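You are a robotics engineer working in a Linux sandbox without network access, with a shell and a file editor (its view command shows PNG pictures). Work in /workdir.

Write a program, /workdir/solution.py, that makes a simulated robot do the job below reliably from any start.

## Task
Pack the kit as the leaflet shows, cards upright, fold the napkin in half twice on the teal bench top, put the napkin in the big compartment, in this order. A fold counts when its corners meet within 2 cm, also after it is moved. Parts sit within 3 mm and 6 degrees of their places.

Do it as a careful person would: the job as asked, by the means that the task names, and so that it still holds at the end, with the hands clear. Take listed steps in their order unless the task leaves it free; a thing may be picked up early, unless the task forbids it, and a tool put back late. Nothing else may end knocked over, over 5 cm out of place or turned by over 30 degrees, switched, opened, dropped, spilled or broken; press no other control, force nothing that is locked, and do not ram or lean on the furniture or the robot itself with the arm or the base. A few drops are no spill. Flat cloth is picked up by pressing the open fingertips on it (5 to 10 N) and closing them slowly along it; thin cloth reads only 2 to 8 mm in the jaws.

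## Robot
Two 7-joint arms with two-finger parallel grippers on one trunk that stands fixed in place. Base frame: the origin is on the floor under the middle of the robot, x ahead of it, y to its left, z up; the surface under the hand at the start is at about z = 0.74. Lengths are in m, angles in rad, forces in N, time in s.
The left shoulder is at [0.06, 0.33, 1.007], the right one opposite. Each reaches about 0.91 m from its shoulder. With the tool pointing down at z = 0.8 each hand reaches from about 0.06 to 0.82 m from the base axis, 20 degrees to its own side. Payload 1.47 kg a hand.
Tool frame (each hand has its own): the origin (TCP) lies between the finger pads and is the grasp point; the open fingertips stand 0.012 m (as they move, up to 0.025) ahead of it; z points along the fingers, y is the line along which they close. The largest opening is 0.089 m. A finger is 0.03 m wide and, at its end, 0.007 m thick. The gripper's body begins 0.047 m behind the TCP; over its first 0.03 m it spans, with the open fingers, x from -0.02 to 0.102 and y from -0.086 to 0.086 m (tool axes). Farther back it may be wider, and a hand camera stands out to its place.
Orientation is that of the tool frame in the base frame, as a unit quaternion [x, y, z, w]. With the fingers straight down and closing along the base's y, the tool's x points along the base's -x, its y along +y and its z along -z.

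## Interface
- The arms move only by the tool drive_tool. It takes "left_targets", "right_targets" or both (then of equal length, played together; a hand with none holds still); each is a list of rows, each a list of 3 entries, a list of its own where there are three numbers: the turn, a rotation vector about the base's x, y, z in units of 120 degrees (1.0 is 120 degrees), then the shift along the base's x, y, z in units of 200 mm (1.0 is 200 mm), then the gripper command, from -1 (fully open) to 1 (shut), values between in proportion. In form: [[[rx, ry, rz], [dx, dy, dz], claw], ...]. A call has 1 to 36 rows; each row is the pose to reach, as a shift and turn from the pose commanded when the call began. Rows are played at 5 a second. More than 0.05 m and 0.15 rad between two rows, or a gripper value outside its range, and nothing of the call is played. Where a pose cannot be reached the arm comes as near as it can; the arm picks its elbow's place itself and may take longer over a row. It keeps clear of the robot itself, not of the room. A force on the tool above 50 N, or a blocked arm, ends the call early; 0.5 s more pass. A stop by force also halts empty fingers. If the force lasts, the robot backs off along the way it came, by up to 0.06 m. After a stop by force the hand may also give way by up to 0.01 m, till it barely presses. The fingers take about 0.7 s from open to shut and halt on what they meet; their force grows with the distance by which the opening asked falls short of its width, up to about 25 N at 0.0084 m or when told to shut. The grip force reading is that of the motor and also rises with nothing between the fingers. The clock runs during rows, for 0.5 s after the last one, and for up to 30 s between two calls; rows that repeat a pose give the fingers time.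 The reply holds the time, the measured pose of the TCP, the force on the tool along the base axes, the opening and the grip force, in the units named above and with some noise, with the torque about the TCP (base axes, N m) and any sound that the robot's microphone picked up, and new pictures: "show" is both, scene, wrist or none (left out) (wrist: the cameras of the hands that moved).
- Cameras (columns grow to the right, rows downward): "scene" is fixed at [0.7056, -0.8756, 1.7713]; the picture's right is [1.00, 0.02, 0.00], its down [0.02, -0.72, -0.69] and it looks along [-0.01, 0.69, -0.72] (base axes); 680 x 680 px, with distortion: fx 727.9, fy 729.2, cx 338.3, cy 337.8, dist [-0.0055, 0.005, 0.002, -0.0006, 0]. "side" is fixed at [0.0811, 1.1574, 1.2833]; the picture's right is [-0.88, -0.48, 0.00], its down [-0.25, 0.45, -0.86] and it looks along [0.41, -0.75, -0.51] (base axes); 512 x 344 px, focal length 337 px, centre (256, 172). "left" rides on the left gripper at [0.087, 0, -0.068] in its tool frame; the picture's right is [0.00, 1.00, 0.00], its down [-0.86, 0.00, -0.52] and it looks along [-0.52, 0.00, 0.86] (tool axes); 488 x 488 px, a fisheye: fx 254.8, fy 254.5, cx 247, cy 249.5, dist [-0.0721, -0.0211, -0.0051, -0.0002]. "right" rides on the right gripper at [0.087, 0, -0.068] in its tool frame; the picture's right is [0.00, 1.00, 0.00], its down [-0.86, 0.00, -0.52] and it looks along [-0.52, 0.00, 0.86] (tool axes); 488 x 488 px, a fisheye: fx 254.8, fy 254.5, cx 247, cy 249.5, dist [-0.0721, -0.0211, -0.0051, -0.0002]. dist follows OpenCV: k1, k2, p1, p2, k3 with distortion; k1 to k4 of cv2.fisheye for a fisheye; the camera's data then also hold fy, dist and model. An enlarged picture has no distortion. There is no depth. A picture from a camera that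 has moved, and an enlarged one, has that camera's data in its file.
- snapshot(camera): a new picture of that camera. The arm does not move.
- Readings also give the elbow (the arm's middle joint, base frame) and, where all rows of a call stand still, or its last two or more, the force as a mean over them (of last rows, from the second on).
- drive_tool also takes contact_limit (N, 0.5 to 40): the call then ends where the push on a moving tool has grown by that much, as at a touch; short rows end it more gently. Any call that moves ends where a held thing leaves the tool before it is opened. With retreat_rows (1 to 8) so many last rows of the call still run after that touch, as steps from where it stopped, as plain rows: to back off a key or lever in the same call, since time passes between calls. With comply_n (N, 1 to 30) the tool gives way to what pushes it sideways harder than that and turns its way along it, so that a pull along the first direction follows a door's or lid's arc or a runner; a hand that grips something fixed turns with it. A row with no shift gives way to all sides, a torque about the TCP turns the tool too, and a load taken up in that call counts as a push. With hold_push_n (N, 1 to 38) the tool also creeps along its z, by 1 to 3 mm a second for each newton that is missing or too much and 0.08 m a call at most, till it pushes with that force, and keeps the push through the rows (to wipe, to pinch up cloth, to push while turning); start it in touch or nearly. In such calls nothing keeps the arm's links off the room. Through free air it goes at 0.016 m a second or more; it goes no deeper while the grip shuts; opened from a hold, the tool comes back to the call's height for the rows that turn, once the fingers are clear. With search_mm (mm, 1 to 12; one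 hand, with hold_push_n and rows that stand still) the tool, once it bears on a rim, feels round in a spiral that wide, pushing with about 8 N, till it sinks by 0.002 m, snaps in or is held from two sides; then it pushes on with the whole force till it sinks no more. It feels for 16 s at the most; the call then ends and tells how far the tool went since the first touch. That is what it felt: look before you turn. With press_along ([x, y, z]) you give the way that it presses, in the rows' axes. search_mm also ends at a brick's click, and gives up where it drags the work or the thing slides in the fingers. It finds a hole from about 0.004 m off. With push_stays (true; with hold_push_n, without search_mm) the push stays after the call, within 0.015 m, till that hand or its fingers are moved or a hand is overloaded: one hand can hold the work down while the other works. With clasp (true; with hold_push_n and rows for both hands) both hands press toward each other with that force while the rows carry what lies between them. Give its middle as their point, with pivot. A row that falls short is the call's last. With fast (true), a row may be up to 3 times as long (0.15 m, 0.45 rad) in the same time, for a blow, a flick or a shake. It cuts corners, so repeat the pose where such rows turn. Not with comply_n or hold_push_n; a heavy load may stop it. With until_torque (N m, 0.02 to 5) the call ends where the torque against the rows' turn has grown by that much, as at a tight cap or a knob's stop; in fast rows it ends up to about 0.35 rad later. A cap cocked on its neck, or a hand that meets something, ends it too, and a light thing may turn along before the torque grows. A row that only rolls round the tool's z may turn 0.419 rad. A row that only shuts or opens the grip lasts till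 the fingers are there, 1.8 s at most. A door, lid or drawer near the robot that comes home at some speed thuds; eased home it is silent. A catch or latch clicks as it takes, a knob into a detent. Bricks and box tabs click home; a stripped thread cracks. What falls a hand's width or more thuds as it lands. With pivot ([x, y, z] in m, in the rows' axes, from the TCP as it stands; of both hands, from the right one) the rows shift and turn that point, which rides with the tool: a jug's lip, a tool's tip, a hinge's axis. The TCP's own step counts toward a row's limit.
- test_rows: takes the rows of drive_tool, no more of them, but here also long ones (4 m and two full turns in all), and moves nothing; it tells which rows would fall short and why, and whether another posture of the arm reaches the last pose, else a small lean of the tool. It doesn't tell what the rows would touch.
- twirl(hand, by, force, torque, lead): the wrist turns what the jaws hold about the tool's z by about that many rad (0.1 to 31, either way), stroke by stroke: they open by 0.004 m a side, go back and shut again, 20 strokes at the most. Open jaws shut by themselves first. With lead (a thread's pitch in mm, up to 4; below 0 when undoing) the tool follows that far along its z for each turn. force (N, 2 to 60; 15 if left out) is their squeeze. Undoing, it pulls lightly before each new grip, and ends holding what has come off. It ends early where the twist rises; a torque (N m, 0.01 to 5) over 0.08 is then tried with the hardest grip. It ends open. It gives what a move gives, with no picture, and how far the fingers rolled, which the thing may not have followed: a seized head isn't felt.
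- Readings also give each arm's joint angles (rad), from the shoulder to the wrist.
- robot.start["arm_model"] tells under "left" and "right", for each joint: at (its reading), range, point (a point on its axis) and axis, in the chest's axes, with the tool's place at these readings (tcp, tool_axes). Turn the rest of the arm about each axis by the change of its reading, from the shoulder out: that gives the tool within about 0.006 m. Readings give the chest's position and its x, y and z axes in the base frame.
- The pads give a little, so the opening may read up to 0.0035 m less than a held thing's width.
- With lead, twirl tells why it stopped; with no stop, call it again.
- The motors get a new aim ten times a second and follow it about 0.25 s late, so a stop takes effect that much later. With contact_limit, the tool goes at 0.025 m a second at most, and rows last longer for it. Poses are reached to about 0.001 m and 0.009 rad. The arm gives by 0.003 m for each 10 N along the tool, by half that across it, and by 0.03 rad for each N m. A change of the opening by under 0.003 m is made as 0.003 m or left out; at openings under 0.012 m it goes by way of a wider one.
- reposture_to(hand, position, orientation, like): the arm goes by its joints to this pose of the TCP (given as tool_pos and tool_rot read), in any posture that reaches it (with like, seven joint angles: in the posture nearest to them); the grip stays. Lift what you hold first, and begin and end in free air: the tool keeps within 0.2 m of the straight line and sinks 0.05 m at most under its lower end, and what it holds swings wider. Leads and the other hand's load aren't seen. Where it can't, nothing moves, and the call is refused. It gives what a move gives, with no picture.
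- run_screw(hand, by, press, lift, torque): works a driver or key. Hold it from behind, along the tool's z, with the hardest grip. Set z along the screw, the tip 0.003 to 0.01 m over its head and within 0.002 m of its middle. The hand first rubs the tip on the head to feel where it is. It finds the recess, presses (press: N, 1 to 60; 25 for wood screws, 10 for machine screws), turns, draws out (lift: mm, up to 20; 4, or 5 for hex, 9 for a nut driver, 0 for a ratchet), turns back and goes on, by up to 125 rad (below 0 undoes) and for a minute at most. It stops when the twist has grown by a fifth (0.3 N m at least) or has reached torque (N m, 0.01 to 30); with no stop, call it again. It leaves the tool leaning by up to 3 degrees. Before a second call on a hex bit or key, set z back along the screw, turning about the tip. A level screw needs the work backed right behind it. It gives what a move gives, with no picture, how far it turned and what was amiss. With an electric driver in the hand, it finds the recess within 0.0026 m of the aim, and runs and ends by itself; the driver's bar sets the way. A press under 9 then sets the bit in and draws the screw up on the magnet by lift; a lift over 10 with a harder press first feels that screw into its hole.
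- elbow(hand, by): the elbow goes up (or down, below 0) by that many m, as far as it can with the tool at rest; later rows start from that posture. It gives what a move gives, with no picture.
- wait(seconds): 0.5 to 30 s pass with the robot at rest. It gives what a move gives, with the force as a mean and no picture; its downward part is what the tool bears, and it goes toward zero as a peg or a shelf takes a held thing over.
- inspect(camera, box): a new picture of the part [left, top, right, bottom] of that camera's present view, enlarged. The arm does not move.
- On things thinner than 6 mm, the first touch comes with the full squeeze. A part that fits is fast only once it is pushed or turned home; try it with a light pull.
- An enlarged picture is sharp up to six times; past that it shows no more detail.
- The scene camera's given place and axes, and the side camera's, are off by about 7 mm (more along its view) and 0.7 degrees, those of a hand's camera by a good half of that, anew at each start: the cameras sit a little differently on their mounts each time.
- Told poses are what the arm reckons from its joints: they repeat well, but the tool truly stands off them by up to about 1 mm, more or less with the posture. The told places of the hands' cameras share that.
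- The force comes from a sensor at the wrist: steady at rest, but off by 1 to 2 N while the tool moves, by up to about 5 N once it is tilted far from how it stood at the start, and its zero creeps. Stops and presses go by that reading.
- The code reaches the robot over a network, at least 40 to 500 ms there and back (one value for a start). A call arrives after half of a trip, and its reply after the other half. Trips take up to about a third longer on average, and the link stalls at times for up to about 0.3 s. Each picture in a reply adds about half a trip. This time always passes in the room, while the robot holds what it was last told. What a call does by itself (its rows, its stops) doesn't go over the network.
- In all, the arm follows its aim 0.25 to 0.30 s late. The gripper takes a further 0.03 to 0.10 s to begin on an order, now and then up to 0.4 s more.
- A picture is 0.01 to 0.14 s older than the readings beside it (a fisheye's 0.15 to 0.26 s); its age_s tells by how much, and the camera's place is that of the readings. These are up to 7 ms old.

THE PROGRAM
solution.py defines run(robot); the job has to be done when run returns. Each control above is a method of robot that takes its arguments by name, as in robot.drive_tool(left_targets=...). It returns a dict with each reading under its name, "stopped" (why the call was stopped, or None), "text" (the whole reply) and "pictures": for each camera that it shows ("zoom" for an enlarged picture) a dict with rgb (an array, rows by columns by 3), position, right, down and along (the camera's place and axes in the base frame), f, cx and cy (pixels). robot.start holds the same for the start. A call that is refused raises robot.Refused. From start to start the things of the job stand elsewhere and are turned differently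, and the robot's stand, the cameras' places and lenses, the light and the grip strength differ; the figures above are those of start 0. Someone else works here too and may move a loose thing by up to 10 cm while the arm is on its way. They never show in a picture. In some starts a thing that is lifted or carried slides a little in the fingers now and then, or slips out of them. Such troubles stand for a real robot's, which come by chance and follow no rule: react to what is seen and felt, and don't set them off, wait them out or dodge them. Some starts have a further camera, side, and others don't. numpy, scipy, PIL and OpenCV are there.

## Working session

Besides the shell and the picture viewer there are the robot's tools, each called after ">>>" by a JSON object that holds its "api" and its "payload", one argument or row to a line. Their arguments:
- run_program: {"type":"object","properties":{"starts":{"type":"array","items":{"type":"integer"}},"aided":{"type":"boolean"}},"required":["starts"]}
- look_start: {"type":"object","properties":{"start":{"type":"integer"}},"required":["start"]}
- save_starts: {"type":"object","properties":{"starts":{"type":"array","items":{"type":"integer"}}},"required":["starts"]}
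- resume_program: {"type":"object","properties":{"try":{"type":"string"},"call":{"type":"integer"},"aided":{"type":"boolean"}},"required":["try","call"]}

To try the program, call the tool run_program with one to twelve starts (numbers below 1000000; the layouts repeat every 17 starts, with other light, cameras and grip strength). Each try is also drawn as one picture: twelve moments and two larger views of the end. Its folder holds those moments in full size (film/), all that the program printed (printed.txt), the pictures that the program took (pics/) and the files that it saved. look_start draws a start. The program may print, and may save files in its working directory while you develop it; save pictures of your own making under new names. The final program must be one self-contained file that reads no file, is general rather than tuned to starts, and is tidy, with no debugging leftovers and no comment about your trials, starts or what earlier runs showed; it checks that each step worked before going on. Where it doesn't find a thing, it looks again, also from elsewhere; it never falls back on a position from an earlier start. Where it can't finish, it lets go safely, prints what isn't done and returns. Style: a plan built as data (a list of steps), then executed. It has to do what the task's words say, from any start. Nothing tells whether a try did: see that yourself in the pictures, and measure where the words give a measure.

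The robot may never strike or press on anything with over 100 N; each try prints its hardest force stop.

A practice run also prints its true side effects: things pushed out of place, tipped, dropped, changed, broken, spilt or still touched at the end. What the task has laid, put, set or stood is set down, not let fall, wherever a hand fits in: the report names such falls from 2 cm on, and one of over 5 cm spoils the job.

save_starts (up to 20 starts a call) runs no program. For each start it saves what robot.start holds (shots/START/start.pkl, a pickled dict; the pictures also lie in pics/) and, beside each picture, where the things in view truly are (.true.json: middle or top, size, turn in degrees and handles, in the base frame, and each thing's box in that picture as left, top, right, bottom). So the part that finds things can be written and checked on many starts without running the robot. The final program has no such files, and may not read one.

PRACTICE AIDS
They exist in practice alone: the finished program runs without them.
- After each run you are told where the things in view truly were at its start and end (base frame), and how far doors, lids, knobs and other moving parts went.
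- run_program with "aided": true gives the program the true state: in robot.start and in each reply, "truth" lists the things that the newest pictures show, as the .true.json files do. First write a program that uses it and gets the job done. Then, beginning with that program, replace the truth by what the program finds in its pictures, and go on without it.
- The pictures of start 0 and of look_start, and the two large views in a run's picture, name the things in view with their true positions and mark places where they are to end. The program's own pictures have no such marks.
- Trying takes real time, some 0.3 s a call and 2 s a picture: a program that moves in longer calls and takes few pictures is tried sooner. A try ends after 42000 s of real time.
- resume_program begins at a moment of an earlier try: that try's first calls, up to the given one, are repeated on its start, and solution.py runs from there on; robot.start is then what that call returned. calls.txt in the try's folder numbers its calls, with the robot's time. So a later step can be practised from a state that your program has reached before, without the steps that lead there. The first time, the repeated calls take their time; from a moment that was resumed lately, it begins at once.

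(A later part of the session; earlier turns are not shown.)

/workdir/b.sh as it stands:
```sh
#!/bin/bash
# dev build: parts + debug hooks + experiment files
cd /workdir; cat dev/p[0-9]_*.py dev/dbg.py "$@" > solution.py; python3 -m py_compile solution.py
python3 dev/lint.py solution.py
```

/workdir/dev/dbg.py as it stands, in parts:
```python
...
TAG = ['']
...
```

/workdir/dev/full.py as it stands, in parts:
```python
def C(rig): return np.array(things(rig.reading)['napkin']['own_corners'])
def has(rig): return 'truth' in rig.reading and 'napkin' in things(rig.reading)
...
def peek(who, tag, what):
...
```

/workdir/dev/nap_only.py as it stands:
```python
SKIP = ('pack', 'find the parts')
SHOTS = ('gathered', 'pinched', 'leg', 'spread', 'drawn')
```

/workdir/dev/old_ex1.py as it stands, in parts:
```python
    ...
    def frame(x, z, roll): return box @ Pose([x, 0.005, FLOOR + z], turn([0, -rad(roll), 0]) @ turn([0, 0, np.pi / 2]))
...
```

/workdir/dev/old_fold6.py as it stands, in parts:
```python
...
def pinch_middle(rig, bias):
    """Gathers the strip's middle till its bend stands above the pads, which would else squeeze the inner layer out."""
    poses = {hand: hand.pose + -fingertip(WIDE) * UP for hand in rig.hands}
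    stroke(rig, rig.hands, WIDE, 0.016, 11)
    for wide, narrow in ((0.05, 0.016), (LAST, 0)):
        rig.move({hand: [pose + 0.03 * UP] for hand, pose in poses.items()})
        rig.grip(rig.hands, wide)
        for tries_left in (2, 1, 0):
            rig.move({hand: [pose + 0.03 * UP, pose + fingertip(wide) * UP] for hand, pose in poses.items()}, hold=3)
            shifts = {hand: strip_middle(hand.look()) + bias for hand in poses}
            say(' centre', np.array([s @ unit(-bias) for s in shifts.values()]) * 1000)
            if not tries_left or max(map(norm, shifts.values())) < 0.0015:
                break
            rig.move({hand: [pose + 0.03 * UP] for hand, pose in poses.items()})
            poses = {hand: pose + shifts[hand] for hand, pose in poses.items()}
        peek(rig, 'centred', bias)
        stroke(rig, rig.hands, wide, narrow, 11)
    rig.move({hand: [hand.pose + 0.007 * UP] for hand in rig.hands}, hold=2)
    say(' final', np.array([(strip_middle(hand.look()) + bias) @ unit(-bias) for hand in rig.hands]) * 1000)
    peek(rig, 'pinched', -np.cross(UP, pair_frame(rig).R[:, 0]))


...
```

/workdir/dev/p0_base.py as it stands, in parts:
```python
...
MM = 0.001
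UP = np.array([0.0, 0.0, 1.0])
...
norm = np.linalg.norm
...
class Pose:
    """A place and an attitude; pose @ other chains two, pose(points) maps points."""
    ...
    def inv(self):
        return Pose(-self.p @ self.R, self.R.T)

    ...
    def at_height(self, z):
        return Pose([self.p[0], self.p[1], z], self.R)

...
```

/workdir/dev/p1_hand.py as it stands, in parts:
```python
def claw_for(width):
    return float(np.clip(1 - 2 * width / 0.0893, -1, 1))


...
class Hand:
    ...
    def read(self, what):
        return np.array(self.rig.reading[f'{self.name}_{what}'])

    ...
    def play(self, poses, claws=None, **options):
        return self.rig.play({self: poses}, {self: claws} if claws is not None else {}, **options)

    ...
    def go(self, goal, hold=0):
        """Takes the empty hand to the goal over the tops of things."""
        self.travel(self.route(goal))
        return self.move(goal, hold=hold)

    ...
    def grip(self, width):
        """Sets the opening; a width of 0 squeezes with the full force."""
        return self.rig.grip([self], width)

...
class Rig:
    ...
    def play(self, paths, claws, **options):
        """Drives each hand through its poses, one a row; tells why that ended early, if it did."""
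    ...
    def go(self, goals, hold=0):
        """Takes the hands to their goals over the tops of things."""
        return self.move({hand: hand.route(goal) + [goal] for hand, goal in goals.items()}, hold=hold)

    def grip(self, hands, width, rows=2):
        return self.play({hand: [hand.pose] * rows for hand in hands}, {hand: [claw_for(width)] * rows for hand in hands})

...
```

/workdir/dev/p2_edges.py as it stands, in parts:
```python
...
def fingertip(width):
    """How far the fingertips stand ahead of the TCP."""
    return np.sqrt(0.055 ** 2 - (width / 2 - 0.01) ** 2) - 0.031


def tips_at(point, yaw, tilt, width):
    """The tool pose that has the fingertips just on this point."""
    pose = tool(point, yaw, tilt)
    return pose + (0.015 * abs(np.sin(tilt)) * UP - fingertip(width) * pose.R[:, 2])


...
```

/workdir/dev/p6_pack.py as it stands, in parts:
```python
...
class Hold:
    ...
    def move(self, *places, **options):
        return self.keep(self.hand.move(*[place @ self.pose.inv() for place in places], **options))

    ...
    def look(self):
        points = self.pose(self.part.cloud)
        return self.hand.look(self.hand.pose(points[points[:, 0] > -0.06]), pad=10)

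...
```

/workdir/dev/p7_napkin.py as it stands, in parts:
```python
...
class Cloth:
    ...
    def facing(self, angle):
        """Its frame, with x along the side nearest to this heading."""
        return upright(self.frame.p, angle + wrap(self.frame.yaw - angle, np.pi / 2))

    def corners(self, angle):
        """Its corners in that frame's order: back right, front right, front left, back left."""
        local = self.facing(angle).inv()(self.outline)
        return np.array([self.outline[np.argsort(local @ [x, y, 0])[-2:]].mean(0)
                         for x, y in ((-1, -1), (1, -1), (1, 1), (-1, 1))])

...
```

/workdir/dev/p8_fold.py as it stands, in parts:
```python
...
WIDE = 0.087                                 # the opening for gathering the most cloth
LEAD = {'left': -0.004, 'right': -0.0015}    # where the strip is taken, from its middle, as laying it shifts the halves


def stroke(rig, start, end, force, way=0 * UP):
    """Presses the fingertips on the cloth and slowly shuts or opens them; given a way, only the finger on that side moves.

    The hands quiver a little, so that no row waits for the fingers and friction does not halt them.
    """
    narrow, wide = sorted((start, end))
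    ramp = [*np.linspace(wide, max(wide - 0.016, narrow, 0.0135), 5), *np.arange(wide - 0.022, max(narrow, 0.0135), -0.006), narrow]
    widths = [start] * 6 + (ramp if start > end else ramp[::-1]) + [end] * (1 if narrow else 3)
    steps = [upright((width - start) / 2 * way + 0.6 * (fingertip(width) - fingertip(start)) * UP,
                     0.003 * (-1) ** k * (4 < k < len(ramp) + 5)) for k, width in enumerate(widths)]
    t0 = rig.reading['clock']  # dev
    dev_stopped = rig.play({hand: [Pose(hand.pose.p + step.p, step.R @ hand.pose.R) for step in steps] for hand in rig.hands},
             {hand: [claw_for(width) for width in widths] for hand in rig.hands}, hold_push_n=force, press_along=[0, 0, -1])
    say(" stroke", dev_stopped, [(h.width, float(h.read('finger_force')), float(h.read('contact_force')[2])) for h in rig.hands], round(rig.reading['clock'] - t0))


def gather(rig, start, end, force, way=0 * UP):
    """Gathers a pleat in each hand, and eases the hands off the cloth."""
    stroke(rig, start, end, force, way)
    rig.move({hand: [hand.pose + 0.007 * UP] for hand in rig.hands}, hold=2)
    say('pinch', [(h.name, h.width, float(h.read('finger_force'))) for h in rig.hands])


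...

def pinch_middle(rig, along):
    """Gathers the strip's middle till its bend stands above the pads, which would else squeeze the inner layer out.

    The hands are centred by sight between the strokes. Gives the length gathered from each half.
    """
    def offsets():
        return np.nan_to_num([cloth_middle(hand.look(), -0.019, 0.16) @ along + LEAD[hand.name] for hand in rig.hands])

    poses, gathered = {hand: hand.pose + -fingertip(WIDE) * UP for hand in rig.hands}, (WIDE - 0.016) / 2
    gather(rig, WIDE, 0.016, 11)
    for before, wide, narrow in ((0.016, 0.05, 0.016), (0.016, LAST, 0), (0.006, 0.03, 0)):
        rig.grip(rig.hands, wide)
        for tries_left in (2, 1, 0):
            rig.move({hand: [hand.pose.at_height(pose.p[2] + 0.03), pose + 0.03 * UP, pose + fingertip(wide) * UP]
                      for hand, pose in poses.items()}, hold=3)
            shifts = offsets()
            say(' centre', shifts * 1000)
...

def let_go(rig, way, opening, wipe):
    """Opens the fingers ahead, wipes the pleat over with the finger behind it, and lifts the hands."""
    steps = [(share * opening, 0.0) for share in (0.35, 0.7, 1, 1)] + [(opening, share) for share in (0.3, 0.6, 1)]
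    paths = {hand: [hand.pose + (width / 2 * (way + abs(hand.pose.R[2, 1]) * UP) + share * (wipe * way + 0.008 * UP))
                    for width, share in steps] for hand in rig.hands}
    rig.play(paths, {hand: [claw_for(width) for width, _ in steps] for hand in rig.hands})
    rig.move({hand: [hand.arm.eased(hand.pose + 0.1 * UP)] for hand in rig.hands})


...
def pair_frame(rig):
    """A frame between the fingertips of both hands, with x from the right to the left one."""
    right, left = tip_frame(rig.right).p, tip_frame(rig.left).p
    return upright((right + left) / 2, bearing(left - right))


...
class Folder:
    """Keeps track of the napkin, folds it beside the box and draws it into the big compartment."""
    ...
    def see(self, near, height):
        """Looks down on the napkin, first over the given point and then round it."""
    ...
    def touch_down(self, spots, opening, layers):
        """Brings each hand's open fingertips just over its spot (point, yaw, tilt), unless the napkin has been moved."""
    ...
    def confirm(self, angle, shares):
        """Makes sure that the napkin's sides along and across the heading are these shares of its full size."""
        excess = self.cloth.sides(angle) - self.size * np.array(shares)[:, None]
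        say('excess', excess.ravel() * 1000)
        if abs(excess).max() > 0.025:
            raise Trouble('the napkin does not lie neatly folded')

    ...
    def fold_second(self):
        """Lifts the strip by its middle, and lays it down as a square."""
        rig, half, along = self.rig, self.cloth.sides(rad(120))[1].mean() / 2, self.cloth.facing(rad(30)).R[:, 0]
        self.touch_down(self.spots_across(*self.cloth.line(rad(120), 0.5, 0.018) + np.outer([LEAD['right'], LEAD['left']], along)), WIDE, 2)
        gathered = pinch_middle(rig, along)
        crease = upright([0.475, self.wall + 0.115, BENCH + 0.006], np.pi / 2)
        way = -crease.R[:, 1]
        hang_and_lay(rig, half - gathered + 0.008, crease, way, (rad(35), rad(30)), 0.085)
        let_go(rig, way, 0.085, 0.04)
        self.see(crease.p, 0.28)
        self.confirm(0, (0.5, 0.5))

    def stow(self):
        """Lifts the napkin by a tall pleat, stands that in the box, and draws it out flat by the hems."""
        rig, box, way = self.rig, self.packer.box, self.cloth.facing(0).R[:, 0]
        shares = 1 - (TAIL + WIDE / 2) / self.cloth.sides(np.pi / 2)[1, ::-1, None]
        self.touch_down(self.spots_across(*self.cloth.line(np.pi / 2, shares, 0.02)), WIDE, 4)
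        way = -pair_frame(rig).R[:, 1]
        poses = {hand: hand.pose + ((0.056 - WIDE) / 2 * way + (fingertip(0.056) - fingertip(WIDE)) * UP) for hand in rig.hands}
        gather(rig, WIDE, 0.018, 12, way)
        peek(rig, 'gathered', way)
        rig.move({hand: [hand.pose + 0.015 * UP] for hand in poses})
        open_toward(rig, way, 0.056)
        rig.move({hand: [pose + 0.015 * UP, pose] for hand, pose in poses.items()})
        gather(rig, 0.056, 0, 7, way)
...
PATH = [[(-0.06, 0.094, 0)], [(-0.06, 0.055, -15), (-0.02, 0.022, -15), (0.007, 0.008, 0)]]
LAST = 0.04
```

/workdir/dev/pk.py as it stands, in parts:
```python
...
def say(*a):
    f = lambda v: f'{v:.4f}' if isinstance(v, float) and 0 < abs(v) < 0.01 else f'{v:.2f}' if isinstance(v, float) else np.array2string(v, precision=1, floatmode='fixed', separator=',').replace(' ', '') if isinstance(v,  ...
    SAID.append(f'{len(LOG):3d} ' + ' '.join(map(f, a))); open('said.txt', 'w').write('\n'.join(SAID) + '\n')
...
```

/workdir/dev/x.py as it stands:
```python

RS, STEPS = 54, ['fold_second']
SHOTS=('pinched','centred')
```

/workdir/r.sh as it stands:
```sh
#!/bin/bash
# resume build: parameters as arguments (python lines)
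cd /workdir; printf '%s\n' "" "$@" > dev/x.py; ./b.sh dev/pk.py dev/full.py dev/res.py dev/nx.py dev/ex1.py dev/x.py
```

```bash
cd /workdir && python3 dev/mkresume.py 085_start67 085_start68 085_start73 085_start74 && cp dev/ex1.py dev/old_ex2.py && cat > dev/ex1.py <<'E'

def trims(self):
    rig, hand = self.rig, self.rig.left
    f = self.cloth.facing(0); yaw = f.yaw + np.pi / 2
    last = [f.inv()(C(rig))]
    ints = lambda v: str((np.array(v) * 1000).round().astype(int).tolist()).replace(' ', '')
    def report(tag, shot=False):
        if shot: TAG[0] = 'p'; hand.look(f(corners([-.1, -.1, 0], [.1, .1, 0]))); TAG[0] = ''
        if not has(rig): hand.look()
        c = f.inv()(C(rig)); d = (c - last[0])[[1, 2, 3, 0]]; last[0] = c
        say(tag, 'al', ints(-d[:, 0]), 'ac', ints(d[:, 1]), 'MAX', round(max(norm(a - b) for a in c for b in c) * 1000))
    def at(x, y, z, w=0.0): return tips_at(f(last[0][1] * [1, 1, 0] + np.array([x, y, z]) * MM), yaw, 0, w)
    def wipe(x, y, z, dx, dy):
        hand.move(at(x, y, 25), at(x, y, z), hold=1)
        hand.move(at(x + dx, y + dy, z), pace=0.005, hold=2); fz = hand.read('contact_force')[2]
        hand.move(hand.pose + 0.02 * UP)
        report(f'wipe {x} {y} z{z} by {dx} {dy} f{fz:.1f}')
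    def nip(x, y, w, force, lift, dx, dy):
        hand.grip(w); hand.move(at(x, y, 25, w), at(x, y, 6, w))
        both, rig.hands = rig.hands, [hand]
        gather(rig, w, 0, force); report('nipped', True)
        hand.move(hand.pose + (lift - 6) * MM * UP, hold=2); report('lifted', True)
        hand.move(hand.pose + f.R @ [dx * MM, dy * MM, 0], pace=0.005, hold=2); report('shifted')
        hand.move(hand.pose + -(lift - 3) * MM * UP, hold=1)
        hand.grip(w); hand.move(hand.pose + 0.03 * UP, hold=2); report('released', True)
        rig.hands = both
    hand.grip(0); hand.go(at(50, -149, 60)); report('start', True)
    for z in (9, 7, 5.5, 4): wipe(50, -149, z, -12, 0)
    for z in (7, 5.5, 4): wipe(25, -135, z, 0, -10)
    report('', True)
    for z in (9, 7, 5): wipe(145, -22, z, -15, 0)
    for z in (4, 3, 2): wipe(45, -30, z, -10, 0)
    report('', True)
    nip(40, -140, 0.034, 6, 15, 10, 10)
    nip(40, -25, 0.026, 5, 10, -10, -5)
Folder.trims = trims
E
./r.sh "RS, STEPS = 68, ['trims']"
```

```text
(no output)
```

>>> {"api": "resume_program", "payload": {
  "try": "085_start68",
  "call": 168,
  "aided": true
}}

```text
start 68: the program ran to its end; ended at 364 s after 72 calls; force stops 0; side effects: none; picture: runs/087_start68/film.png
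truly, at the start (base frame, m): gift box middle [0.646, 0.064, 0.758], turned -89.0 degrees; dill seed jar middle [0.852, -0.324, 0.773], turned 113.0 degrees; mustard seed jar middle [0.646, -0.213, 0.773], turned -30.0 degrees; chilli flake jar middle [0.744, -0.319, 0.773], turned -59.0 degrees; peppercorn jar middle [0.513, -0.295, 0.773], turned 111.0 degrees; garlic bulb middle [0.748, -0.182, 0.766], turned 120.0 degrees; salt pot middle [0.579, -0.267, 0.769], turned -10.0 degrees; vinegar bottle middle [0.74, -0.253, 0.793], turned 151.0 degrees; wooden tamper middle [0.379, -0.115, 0.785], turned -33.0 degrees; box divider middle [0.63, -0.123, 0.767], turned 0.0 degrees; gift card middle [0.8, -0.122, 0.773], turned 0.0 degrees; kit price ticket middle [0.899, -0.119, 0.769], turned -76.0 degrees; napkin middle [0.617, 0.405, 0.742], its own corners [[0.417, 0.49, 0.741], [0.532, 0.207, 0.741], [0.819, 0.317, 0.741], [0.699, 0.609, 0.741]], 93% lying open; teal bench top top [0.663, 0.19, 0.74], turned -90.0 degrees; big compartment top [0.59, 0.063, 0.746], turned -89.0 degrees; cup tread middle [0.538, -0.71, 0.746], turned -90.0 degrees
truly, at the end (base frame, m): gift box middle [0.646, 0.064, 0.758], turned -89.0 degrees; dill seed jar middle [0.852, -0.324, 0.773], turned 113.0 degrees; mustard seed jar middle [0.646, -0.213, 0.773], turned -30.0 degrees; chilli flake jar middle [0.744, -0.319, 0.773], turned -59.0 degrees; peppercorn jar middle [0.513, -0.295, 0.773], turned 111.0 degrees; garlic bulb middle [0.748, -0.182, 0.766], turned 120.0 degrees; salt pot middle [0.579, -0.267, 0.769], turned -10.0 degrees; vinegar bottle middle [0.74, -0.253, 0.793], turned 151.0 degrees; wooden tamper middle [0.379, -0.115, 0.785], turned -33.0 degrees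; box divider middle [0.63, -0.123, 0.767], turned 0.0 degrees; gift card middle [0.8, -0.122, 0.773], turned 0.0 degrees; kit price ticket middle [0.899, -0.119, 0.769], turned -76.0 degrees; napkin middle [0.415, 0.312, 0.743], its own corners [[0.335, 0.38, 0.741], [0.334, 0.378, 0.743], [0.337, 0.383, 0.743], [0.334, 0.378, 0.741]], 25% lying open; teal bench top top [0.663, 0.19, 0.74], turned -90.0 degrees; big compartment top [0.59, 0.063, 0.746], turned -89.0 degrees; cup tread middle [0.538, -0.71, 0.746], turned -90.0 degrees
seen SQUARE along [14,23,21] across [-8,-16,-12] MAX 28 0.26 268
== trims 268
start al [0,0,0,0] ac [0,0,0,0] MAX 28
wipe 50 -149 z9 by -12 0 f-0.1 al [0,0,0,0] ac [0,0,0,0] MAX 28
wipe 50 -149 z7 by -12 0 f-0.2 al [0,0,0,0] ac [0,0,0,0] MAX 28
wipe 50 -149 z5.5 by -12 0 f-0.2 al [0,0,0,0] ac [0,0,0,0] MAX 28
wipe 50 -149 z4 by -12 0 f-0.2 al [0,-1,0,0] ac [0,1,1,0] MAX 27
wipe 25 -135 z7 by 0 -10 f0.0 al [2,0,0,0] ac [-1,0,0,0] MAX 25
wipe 25 -135 z5.5 by 0 -10 f-0.1 al [1,0,0,0] ac [0,0,0,0] MAX 24
wipe 25 -135 z4 by 0 -10 f-0.1 al [3,0,0,0] ac [-2,0,0,0] MAX 21
 al [0,0,0,0] ac [0,0,0,0] MAX 21
wipe 145 -22 z9 by -15 0 f0.0 al [0,0,0,0] ac [0,0,0,0] MAX 21
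wipe 145 -22 z7 by -15 0 f-0.2 al [4,5,4,4] ac [-2,-3,-3,-3] MAX 21
wipe 145 -22 z5 by -15 0 f-0.1 al [8,7,7,7] ac [-5,-5,-5,-5] MAX 20
wipe 45 -30 z4 by -10 0 f0.4 al [10,9,9,9] ac [-2,-2,-3,-2] MAX 20
wipe 45 -30 z3 by -10 0 f2.4 al [12,10,9,9] ac [-4,-4,-3,-5] MAX 18
wipe 45 -30 z2 by -10 0 f5.8 al [9,9,9,8] ac [-1,0,-1,0] MAX 18
 al [0,0,0,0] ac [0,0,0,0] MAX 18
pinch [('left', 0.0021, 11.3)]
nipped al [9,3,1,1] ac [-11,-5,-2,-2] MAX 9
lifted al [3,2,0,0] ac [-2,-2,0,0] MAX 6
shifted al [-3,0,0,0] ac [2,0,0,0] MAX 6
released al [-3,0,0,0] ac [4,0,1,0] MAX 10
pinch [('left', 0.0018, 27.9)]
nipped al [-13,-2,-2,-2] ac [-3,1,0,1] MAX 21
lifted al [1,1,1,1] ac [0,0,0,0] MAX 23
shifted al [9,6,5,5] ac [-5,0,-1,-2] MAX 20
released al [13,0,0,1] ac [0,0,0,0] MAX 6
```

```bash
cd /workdir && python3 dev/show.py 087_start68 "1,3,4,5,6,7,8,9" 4 420 2>&1 | tail -3
```

```text
(no output)
```

View /tmp/m1.png

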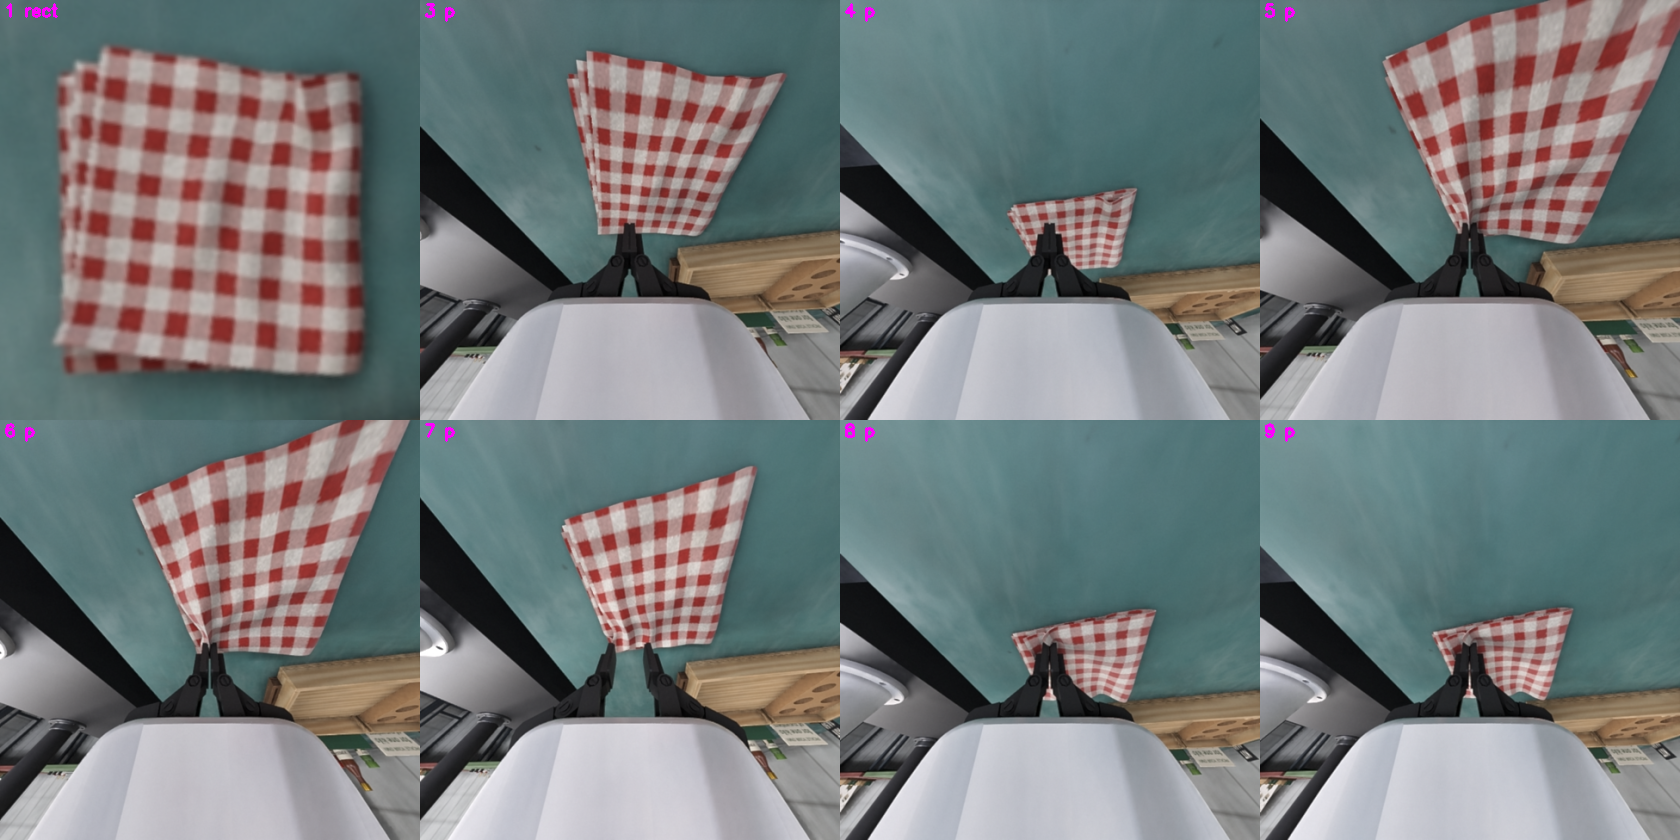

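```bash
cd /workdir && cp dev/p8_fold.py dev/old_fold8.py && python3 - <<'E'
s=open('dev/p8_fold.py').read()
def rep(a,b,n=1):
    global s
    assert s.count(a)>=1, a
    s=s.replace(a,b) if n==0 else s.replace(a,b,n)
rep("LEAD = {'left': -0.004, 'right': -0.0015}    #","LEAD = {'left': -0.003, 'right': -0.0015}    #")
rep("def stroke(rig, start, end, force, way=0 * UP):","def stroke(hands, start, end, force, way=0 * UP):")
rep("""    t0 = rig.reading['clock']  # dev
    dev_stopped = rig.play({hand: [Pose(hand.pose.p + step.p, step.R @ hand.pose.R) for step in steps] for hand in rig.hands},
             {hand: [claw_for(width) for width in widths] for hand in rig.hands}, hold_push_n=force, press_along=[0, 0, -1])
    say(" stroke", dev_stopped, [(h.width, float(h.read('finger_force')), float(h.read('contact_force')[2])) for h in rig.hands], round(rig.reading['clock'] - t0))
""","""    t0 = hands[0].rig.reading['clock']  # dev
    dev_stopped = hands[0].rig.play({hand: [Pose(hand.pose.p + step.p, step.R @ hand.pose.R) for step in steps] for hand in hands},
                      {hand: [claw_for(width) for width in widths] for hand in hands}, hold_push_n=force, press_along=[0, 0, -1])
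    say(" stroke", dev_stopped, [(h.width, float(h.read('finger_force')), float(h.read('contact_force')[2])) for h in hands], round(hands[0].rig.reading['clock'] - t0))
""")
rep("""def gather(rig, start, end, force, way=0 * UP):
    \"\"\"Gathers a pleat in each hand, and eases the hands off the cloth.\"\"\"
    stroke(rig, start, end, force, way)
    rig.move({hand: [hand.pose + 0.007 * UP] for hand in rig.hands}, hold=2)
    say('pinch', [(h.name, h.width, float(h.read('finger_force'))) for h in rig.hands])
""","""def gather(hands, start, end, force, way=0 * UP):
    \"\"\"Gathers a pleat in each hand, and eases the hands off the cloth.\"\"\"
    stroke(hands, start, end, force, way)
    hands[0].rig.move({hand: [hand.pose + 0.007 * UP] for hand in hands}, hold=2)
    say('pinch', [(h.name, h.width, float(h.read('finger_force'))) for h in hands])
""")
rep("gather(rig, ","gather(rig.hands, ",0)
rep("stroke(rig, ","stroke(rig.hands, ",0)
a=s.index("    poses, gathered = {hand: hand.pose + -fingertip(WIDE)"); b=s.index("def let_go")
s=s[:a]+"""    poses = {hand: hand.pose + -fingertip(WIDE) * UP for hand in rig.hands}
    gather(rig.hands, WIDE, 0.016, 11)
    for wide, narrow in ((0.05, 0.016), (0.046, 0)):
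        rig.grip(rig.hands, wide)
        for tries_left in (2, 1, 0):
            rig.move({hand: [hand.pose.at_height(pose.p[2] + 0.03), pose + 0.03 * UP, pose + fingertip(wide) * UP]
                      for hand, pose in poses.items()}, hold=3)
            shifts = offsets()
            say(' centre', shifts * 1000)
            if not tries_left or abs(shifts).max() < 0.0012:
                break
            poses = {hand: poses[hand] + shift * along for hand, shift in zip(rig.hands, shifts)}
        gather(rig.hands, wide, narrow, 11)
    say(' final', offsets() * 1000)
    peek(rig, 'pinched', -np.cross(UP, pair_frame(rig).R[:, 0]))


"""+s[b:]
rep(" Gives the length gathered from each half.","")
rep("gathered = pinch_middle(rig, along)","pinch_middle(rig, along)")
rep("half - gathered + 0.008","half - 0.059")
rep("""        self.see(crease.p, 0.28)
        self.confirm(0, (0.5, 0.5))
""","""        self.see(crease.p, 0.28)

    def tighten(self):
        \"\"\"Draws the top layer toward the hems by a small pleat, till the outer bend lies close round the inner one.\"\"\"
        hand = self.rig.left
        corner = Pose(self.cloth.corners(0)[3], self.cloth.facing(0).R)
        self.touch_down({hand: (corner([0.052, -0.026, 0]), corner.yaw + np.pi / 2, 0.0)}, 0.026, 3)
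        gather([hand], 0.026, 0, 5)
        pulled = hand.pose + corner.R @ [-0.017, -0.005, 0]
        hand.move(hand.pose + 0.004 * UP, pulled + 0.004 * UP, pulled + -0.003 * UP, pace=0.005, hold=1)
        hand.grip(0.028)
        hand.move(hand.pose + 0.04 * UP)
        self.see(self.cloth.frame.p, 0.28)
        self.confirm(0, (0.5, 0.5))
""")
rep("0.056","0.078",0)
rep("LAST = 0.04\n","")
open('dev/p8_fold.py','w').write(s)
E
cat dev/p9_job.py; cat dev/sq.py
```

```text
# ---------------------------------------------------------------- the job

def make_plan(rig, packer, folder):
    """The steps of the job: (what it is, action, its arguments)."""
    return [
        ('raise the arms', rig.wake, ()),
        *[(f'calibrate the {name} camera', packer.calibrate, (name,)) for name in HANDS],
        ('find the parts', packer.survey, ()),
        *[(f'pack the {name}', packer.pack, (name,)) for name in packer.parts],
        ('find the napkin', folder.find, ()),
        ('fold the napkin once', folder.fold_first, ()),
        ('fold the napkin again', folder.fold_second, ()),
        ('put the napkin in the big compartment', folder.stow, ()),
        ('take the hands away', rig.withdraw, ()),
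    ]


def carry_out(action, arguments):
    """Does one step, and begins it anew if what it needs has been moved."""
    for _ in range(3):
        try:
            return action(*arguments)
        except Moved:
            continue
    return action(*arguments)


def run(robot):
    rig = Rig(robot)
    packer = Packer(rig)
    plan = make_plan(rig, packer, Folder(rig, packer))
    for number, (_, action, arguments) in enumerate(plan):
        try:
            carry_out(action, arguments)
        except (Trouble, robot.Refused) as trouble:
            print(f'Stopped: {trouble}. Not done: ' + '; '.join(name for name, _, _ in plan[number:-1]) + '.')
            rig.withdraw()
            return
    print('The kit is packed, and the napkin lies folded in the big compartment.')
import sys, glob, re
for d in sorted(glob.glob(f'runs/{sys.argv[1]}_start*'), key=lambda s: int(s.split('start')[1])):
    L = [l[4:].strip() for l in open(d + '/said.txt')]
    o = []
    for l in L:
        if l.startswith('seen STRIP'): o.append(l[21:].replace(' ', ''))
        if l.startswith('final'): o.append('F' + l[6:])
        if l.startswith('drift'): o.append('d' + l[6:])
        if l.startswith('stroke'):
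            w = re.findall(r'\(([\d.e-]+), ([\d.]+),', l); t = int(l.split()[-1])
            if float(w[0][0]) < 0.07 or float(w[1][0]) < 0.07: o.append('/'.join(str(round(float(a) * 1000)) + ('w' if float(a) < 0.012 and float(b) < 12 else '') for a, b in w) + (f'({t}s)' if t > 9 else ''))
        if l.startswith(('seen SQ', 'stowed')):
            x = ' '.join(l.split()[3:9:2] + l.split()[8:9])
            if l.startswith('seen') and 'put' in o: continue
            o.append(x)
        if l.startswith('== put'): o.append('put')
        if l.startswith('TROUBLE'): o.append(l)
    print(d.split('start')[1], ' '.join(o))
```

```bash
cd /workdir && sed -i "s/        ('put the napkin in the big compartment', folder.stow, ()),/        ('tighten the second fold', folder.tighten, ()),\n&/" dev/p9_job.py && sed -i "s/if float(w\[0\]\[0\]) < 0.07 or float(w\[1\]\[0\]) < 0.07:/if float(w[0][0]) < 0.0135:/" dev/sq.py && ./b.sh dev/pk.py dev/full.py dev/nap_only.py
```

```text
(no output)
```

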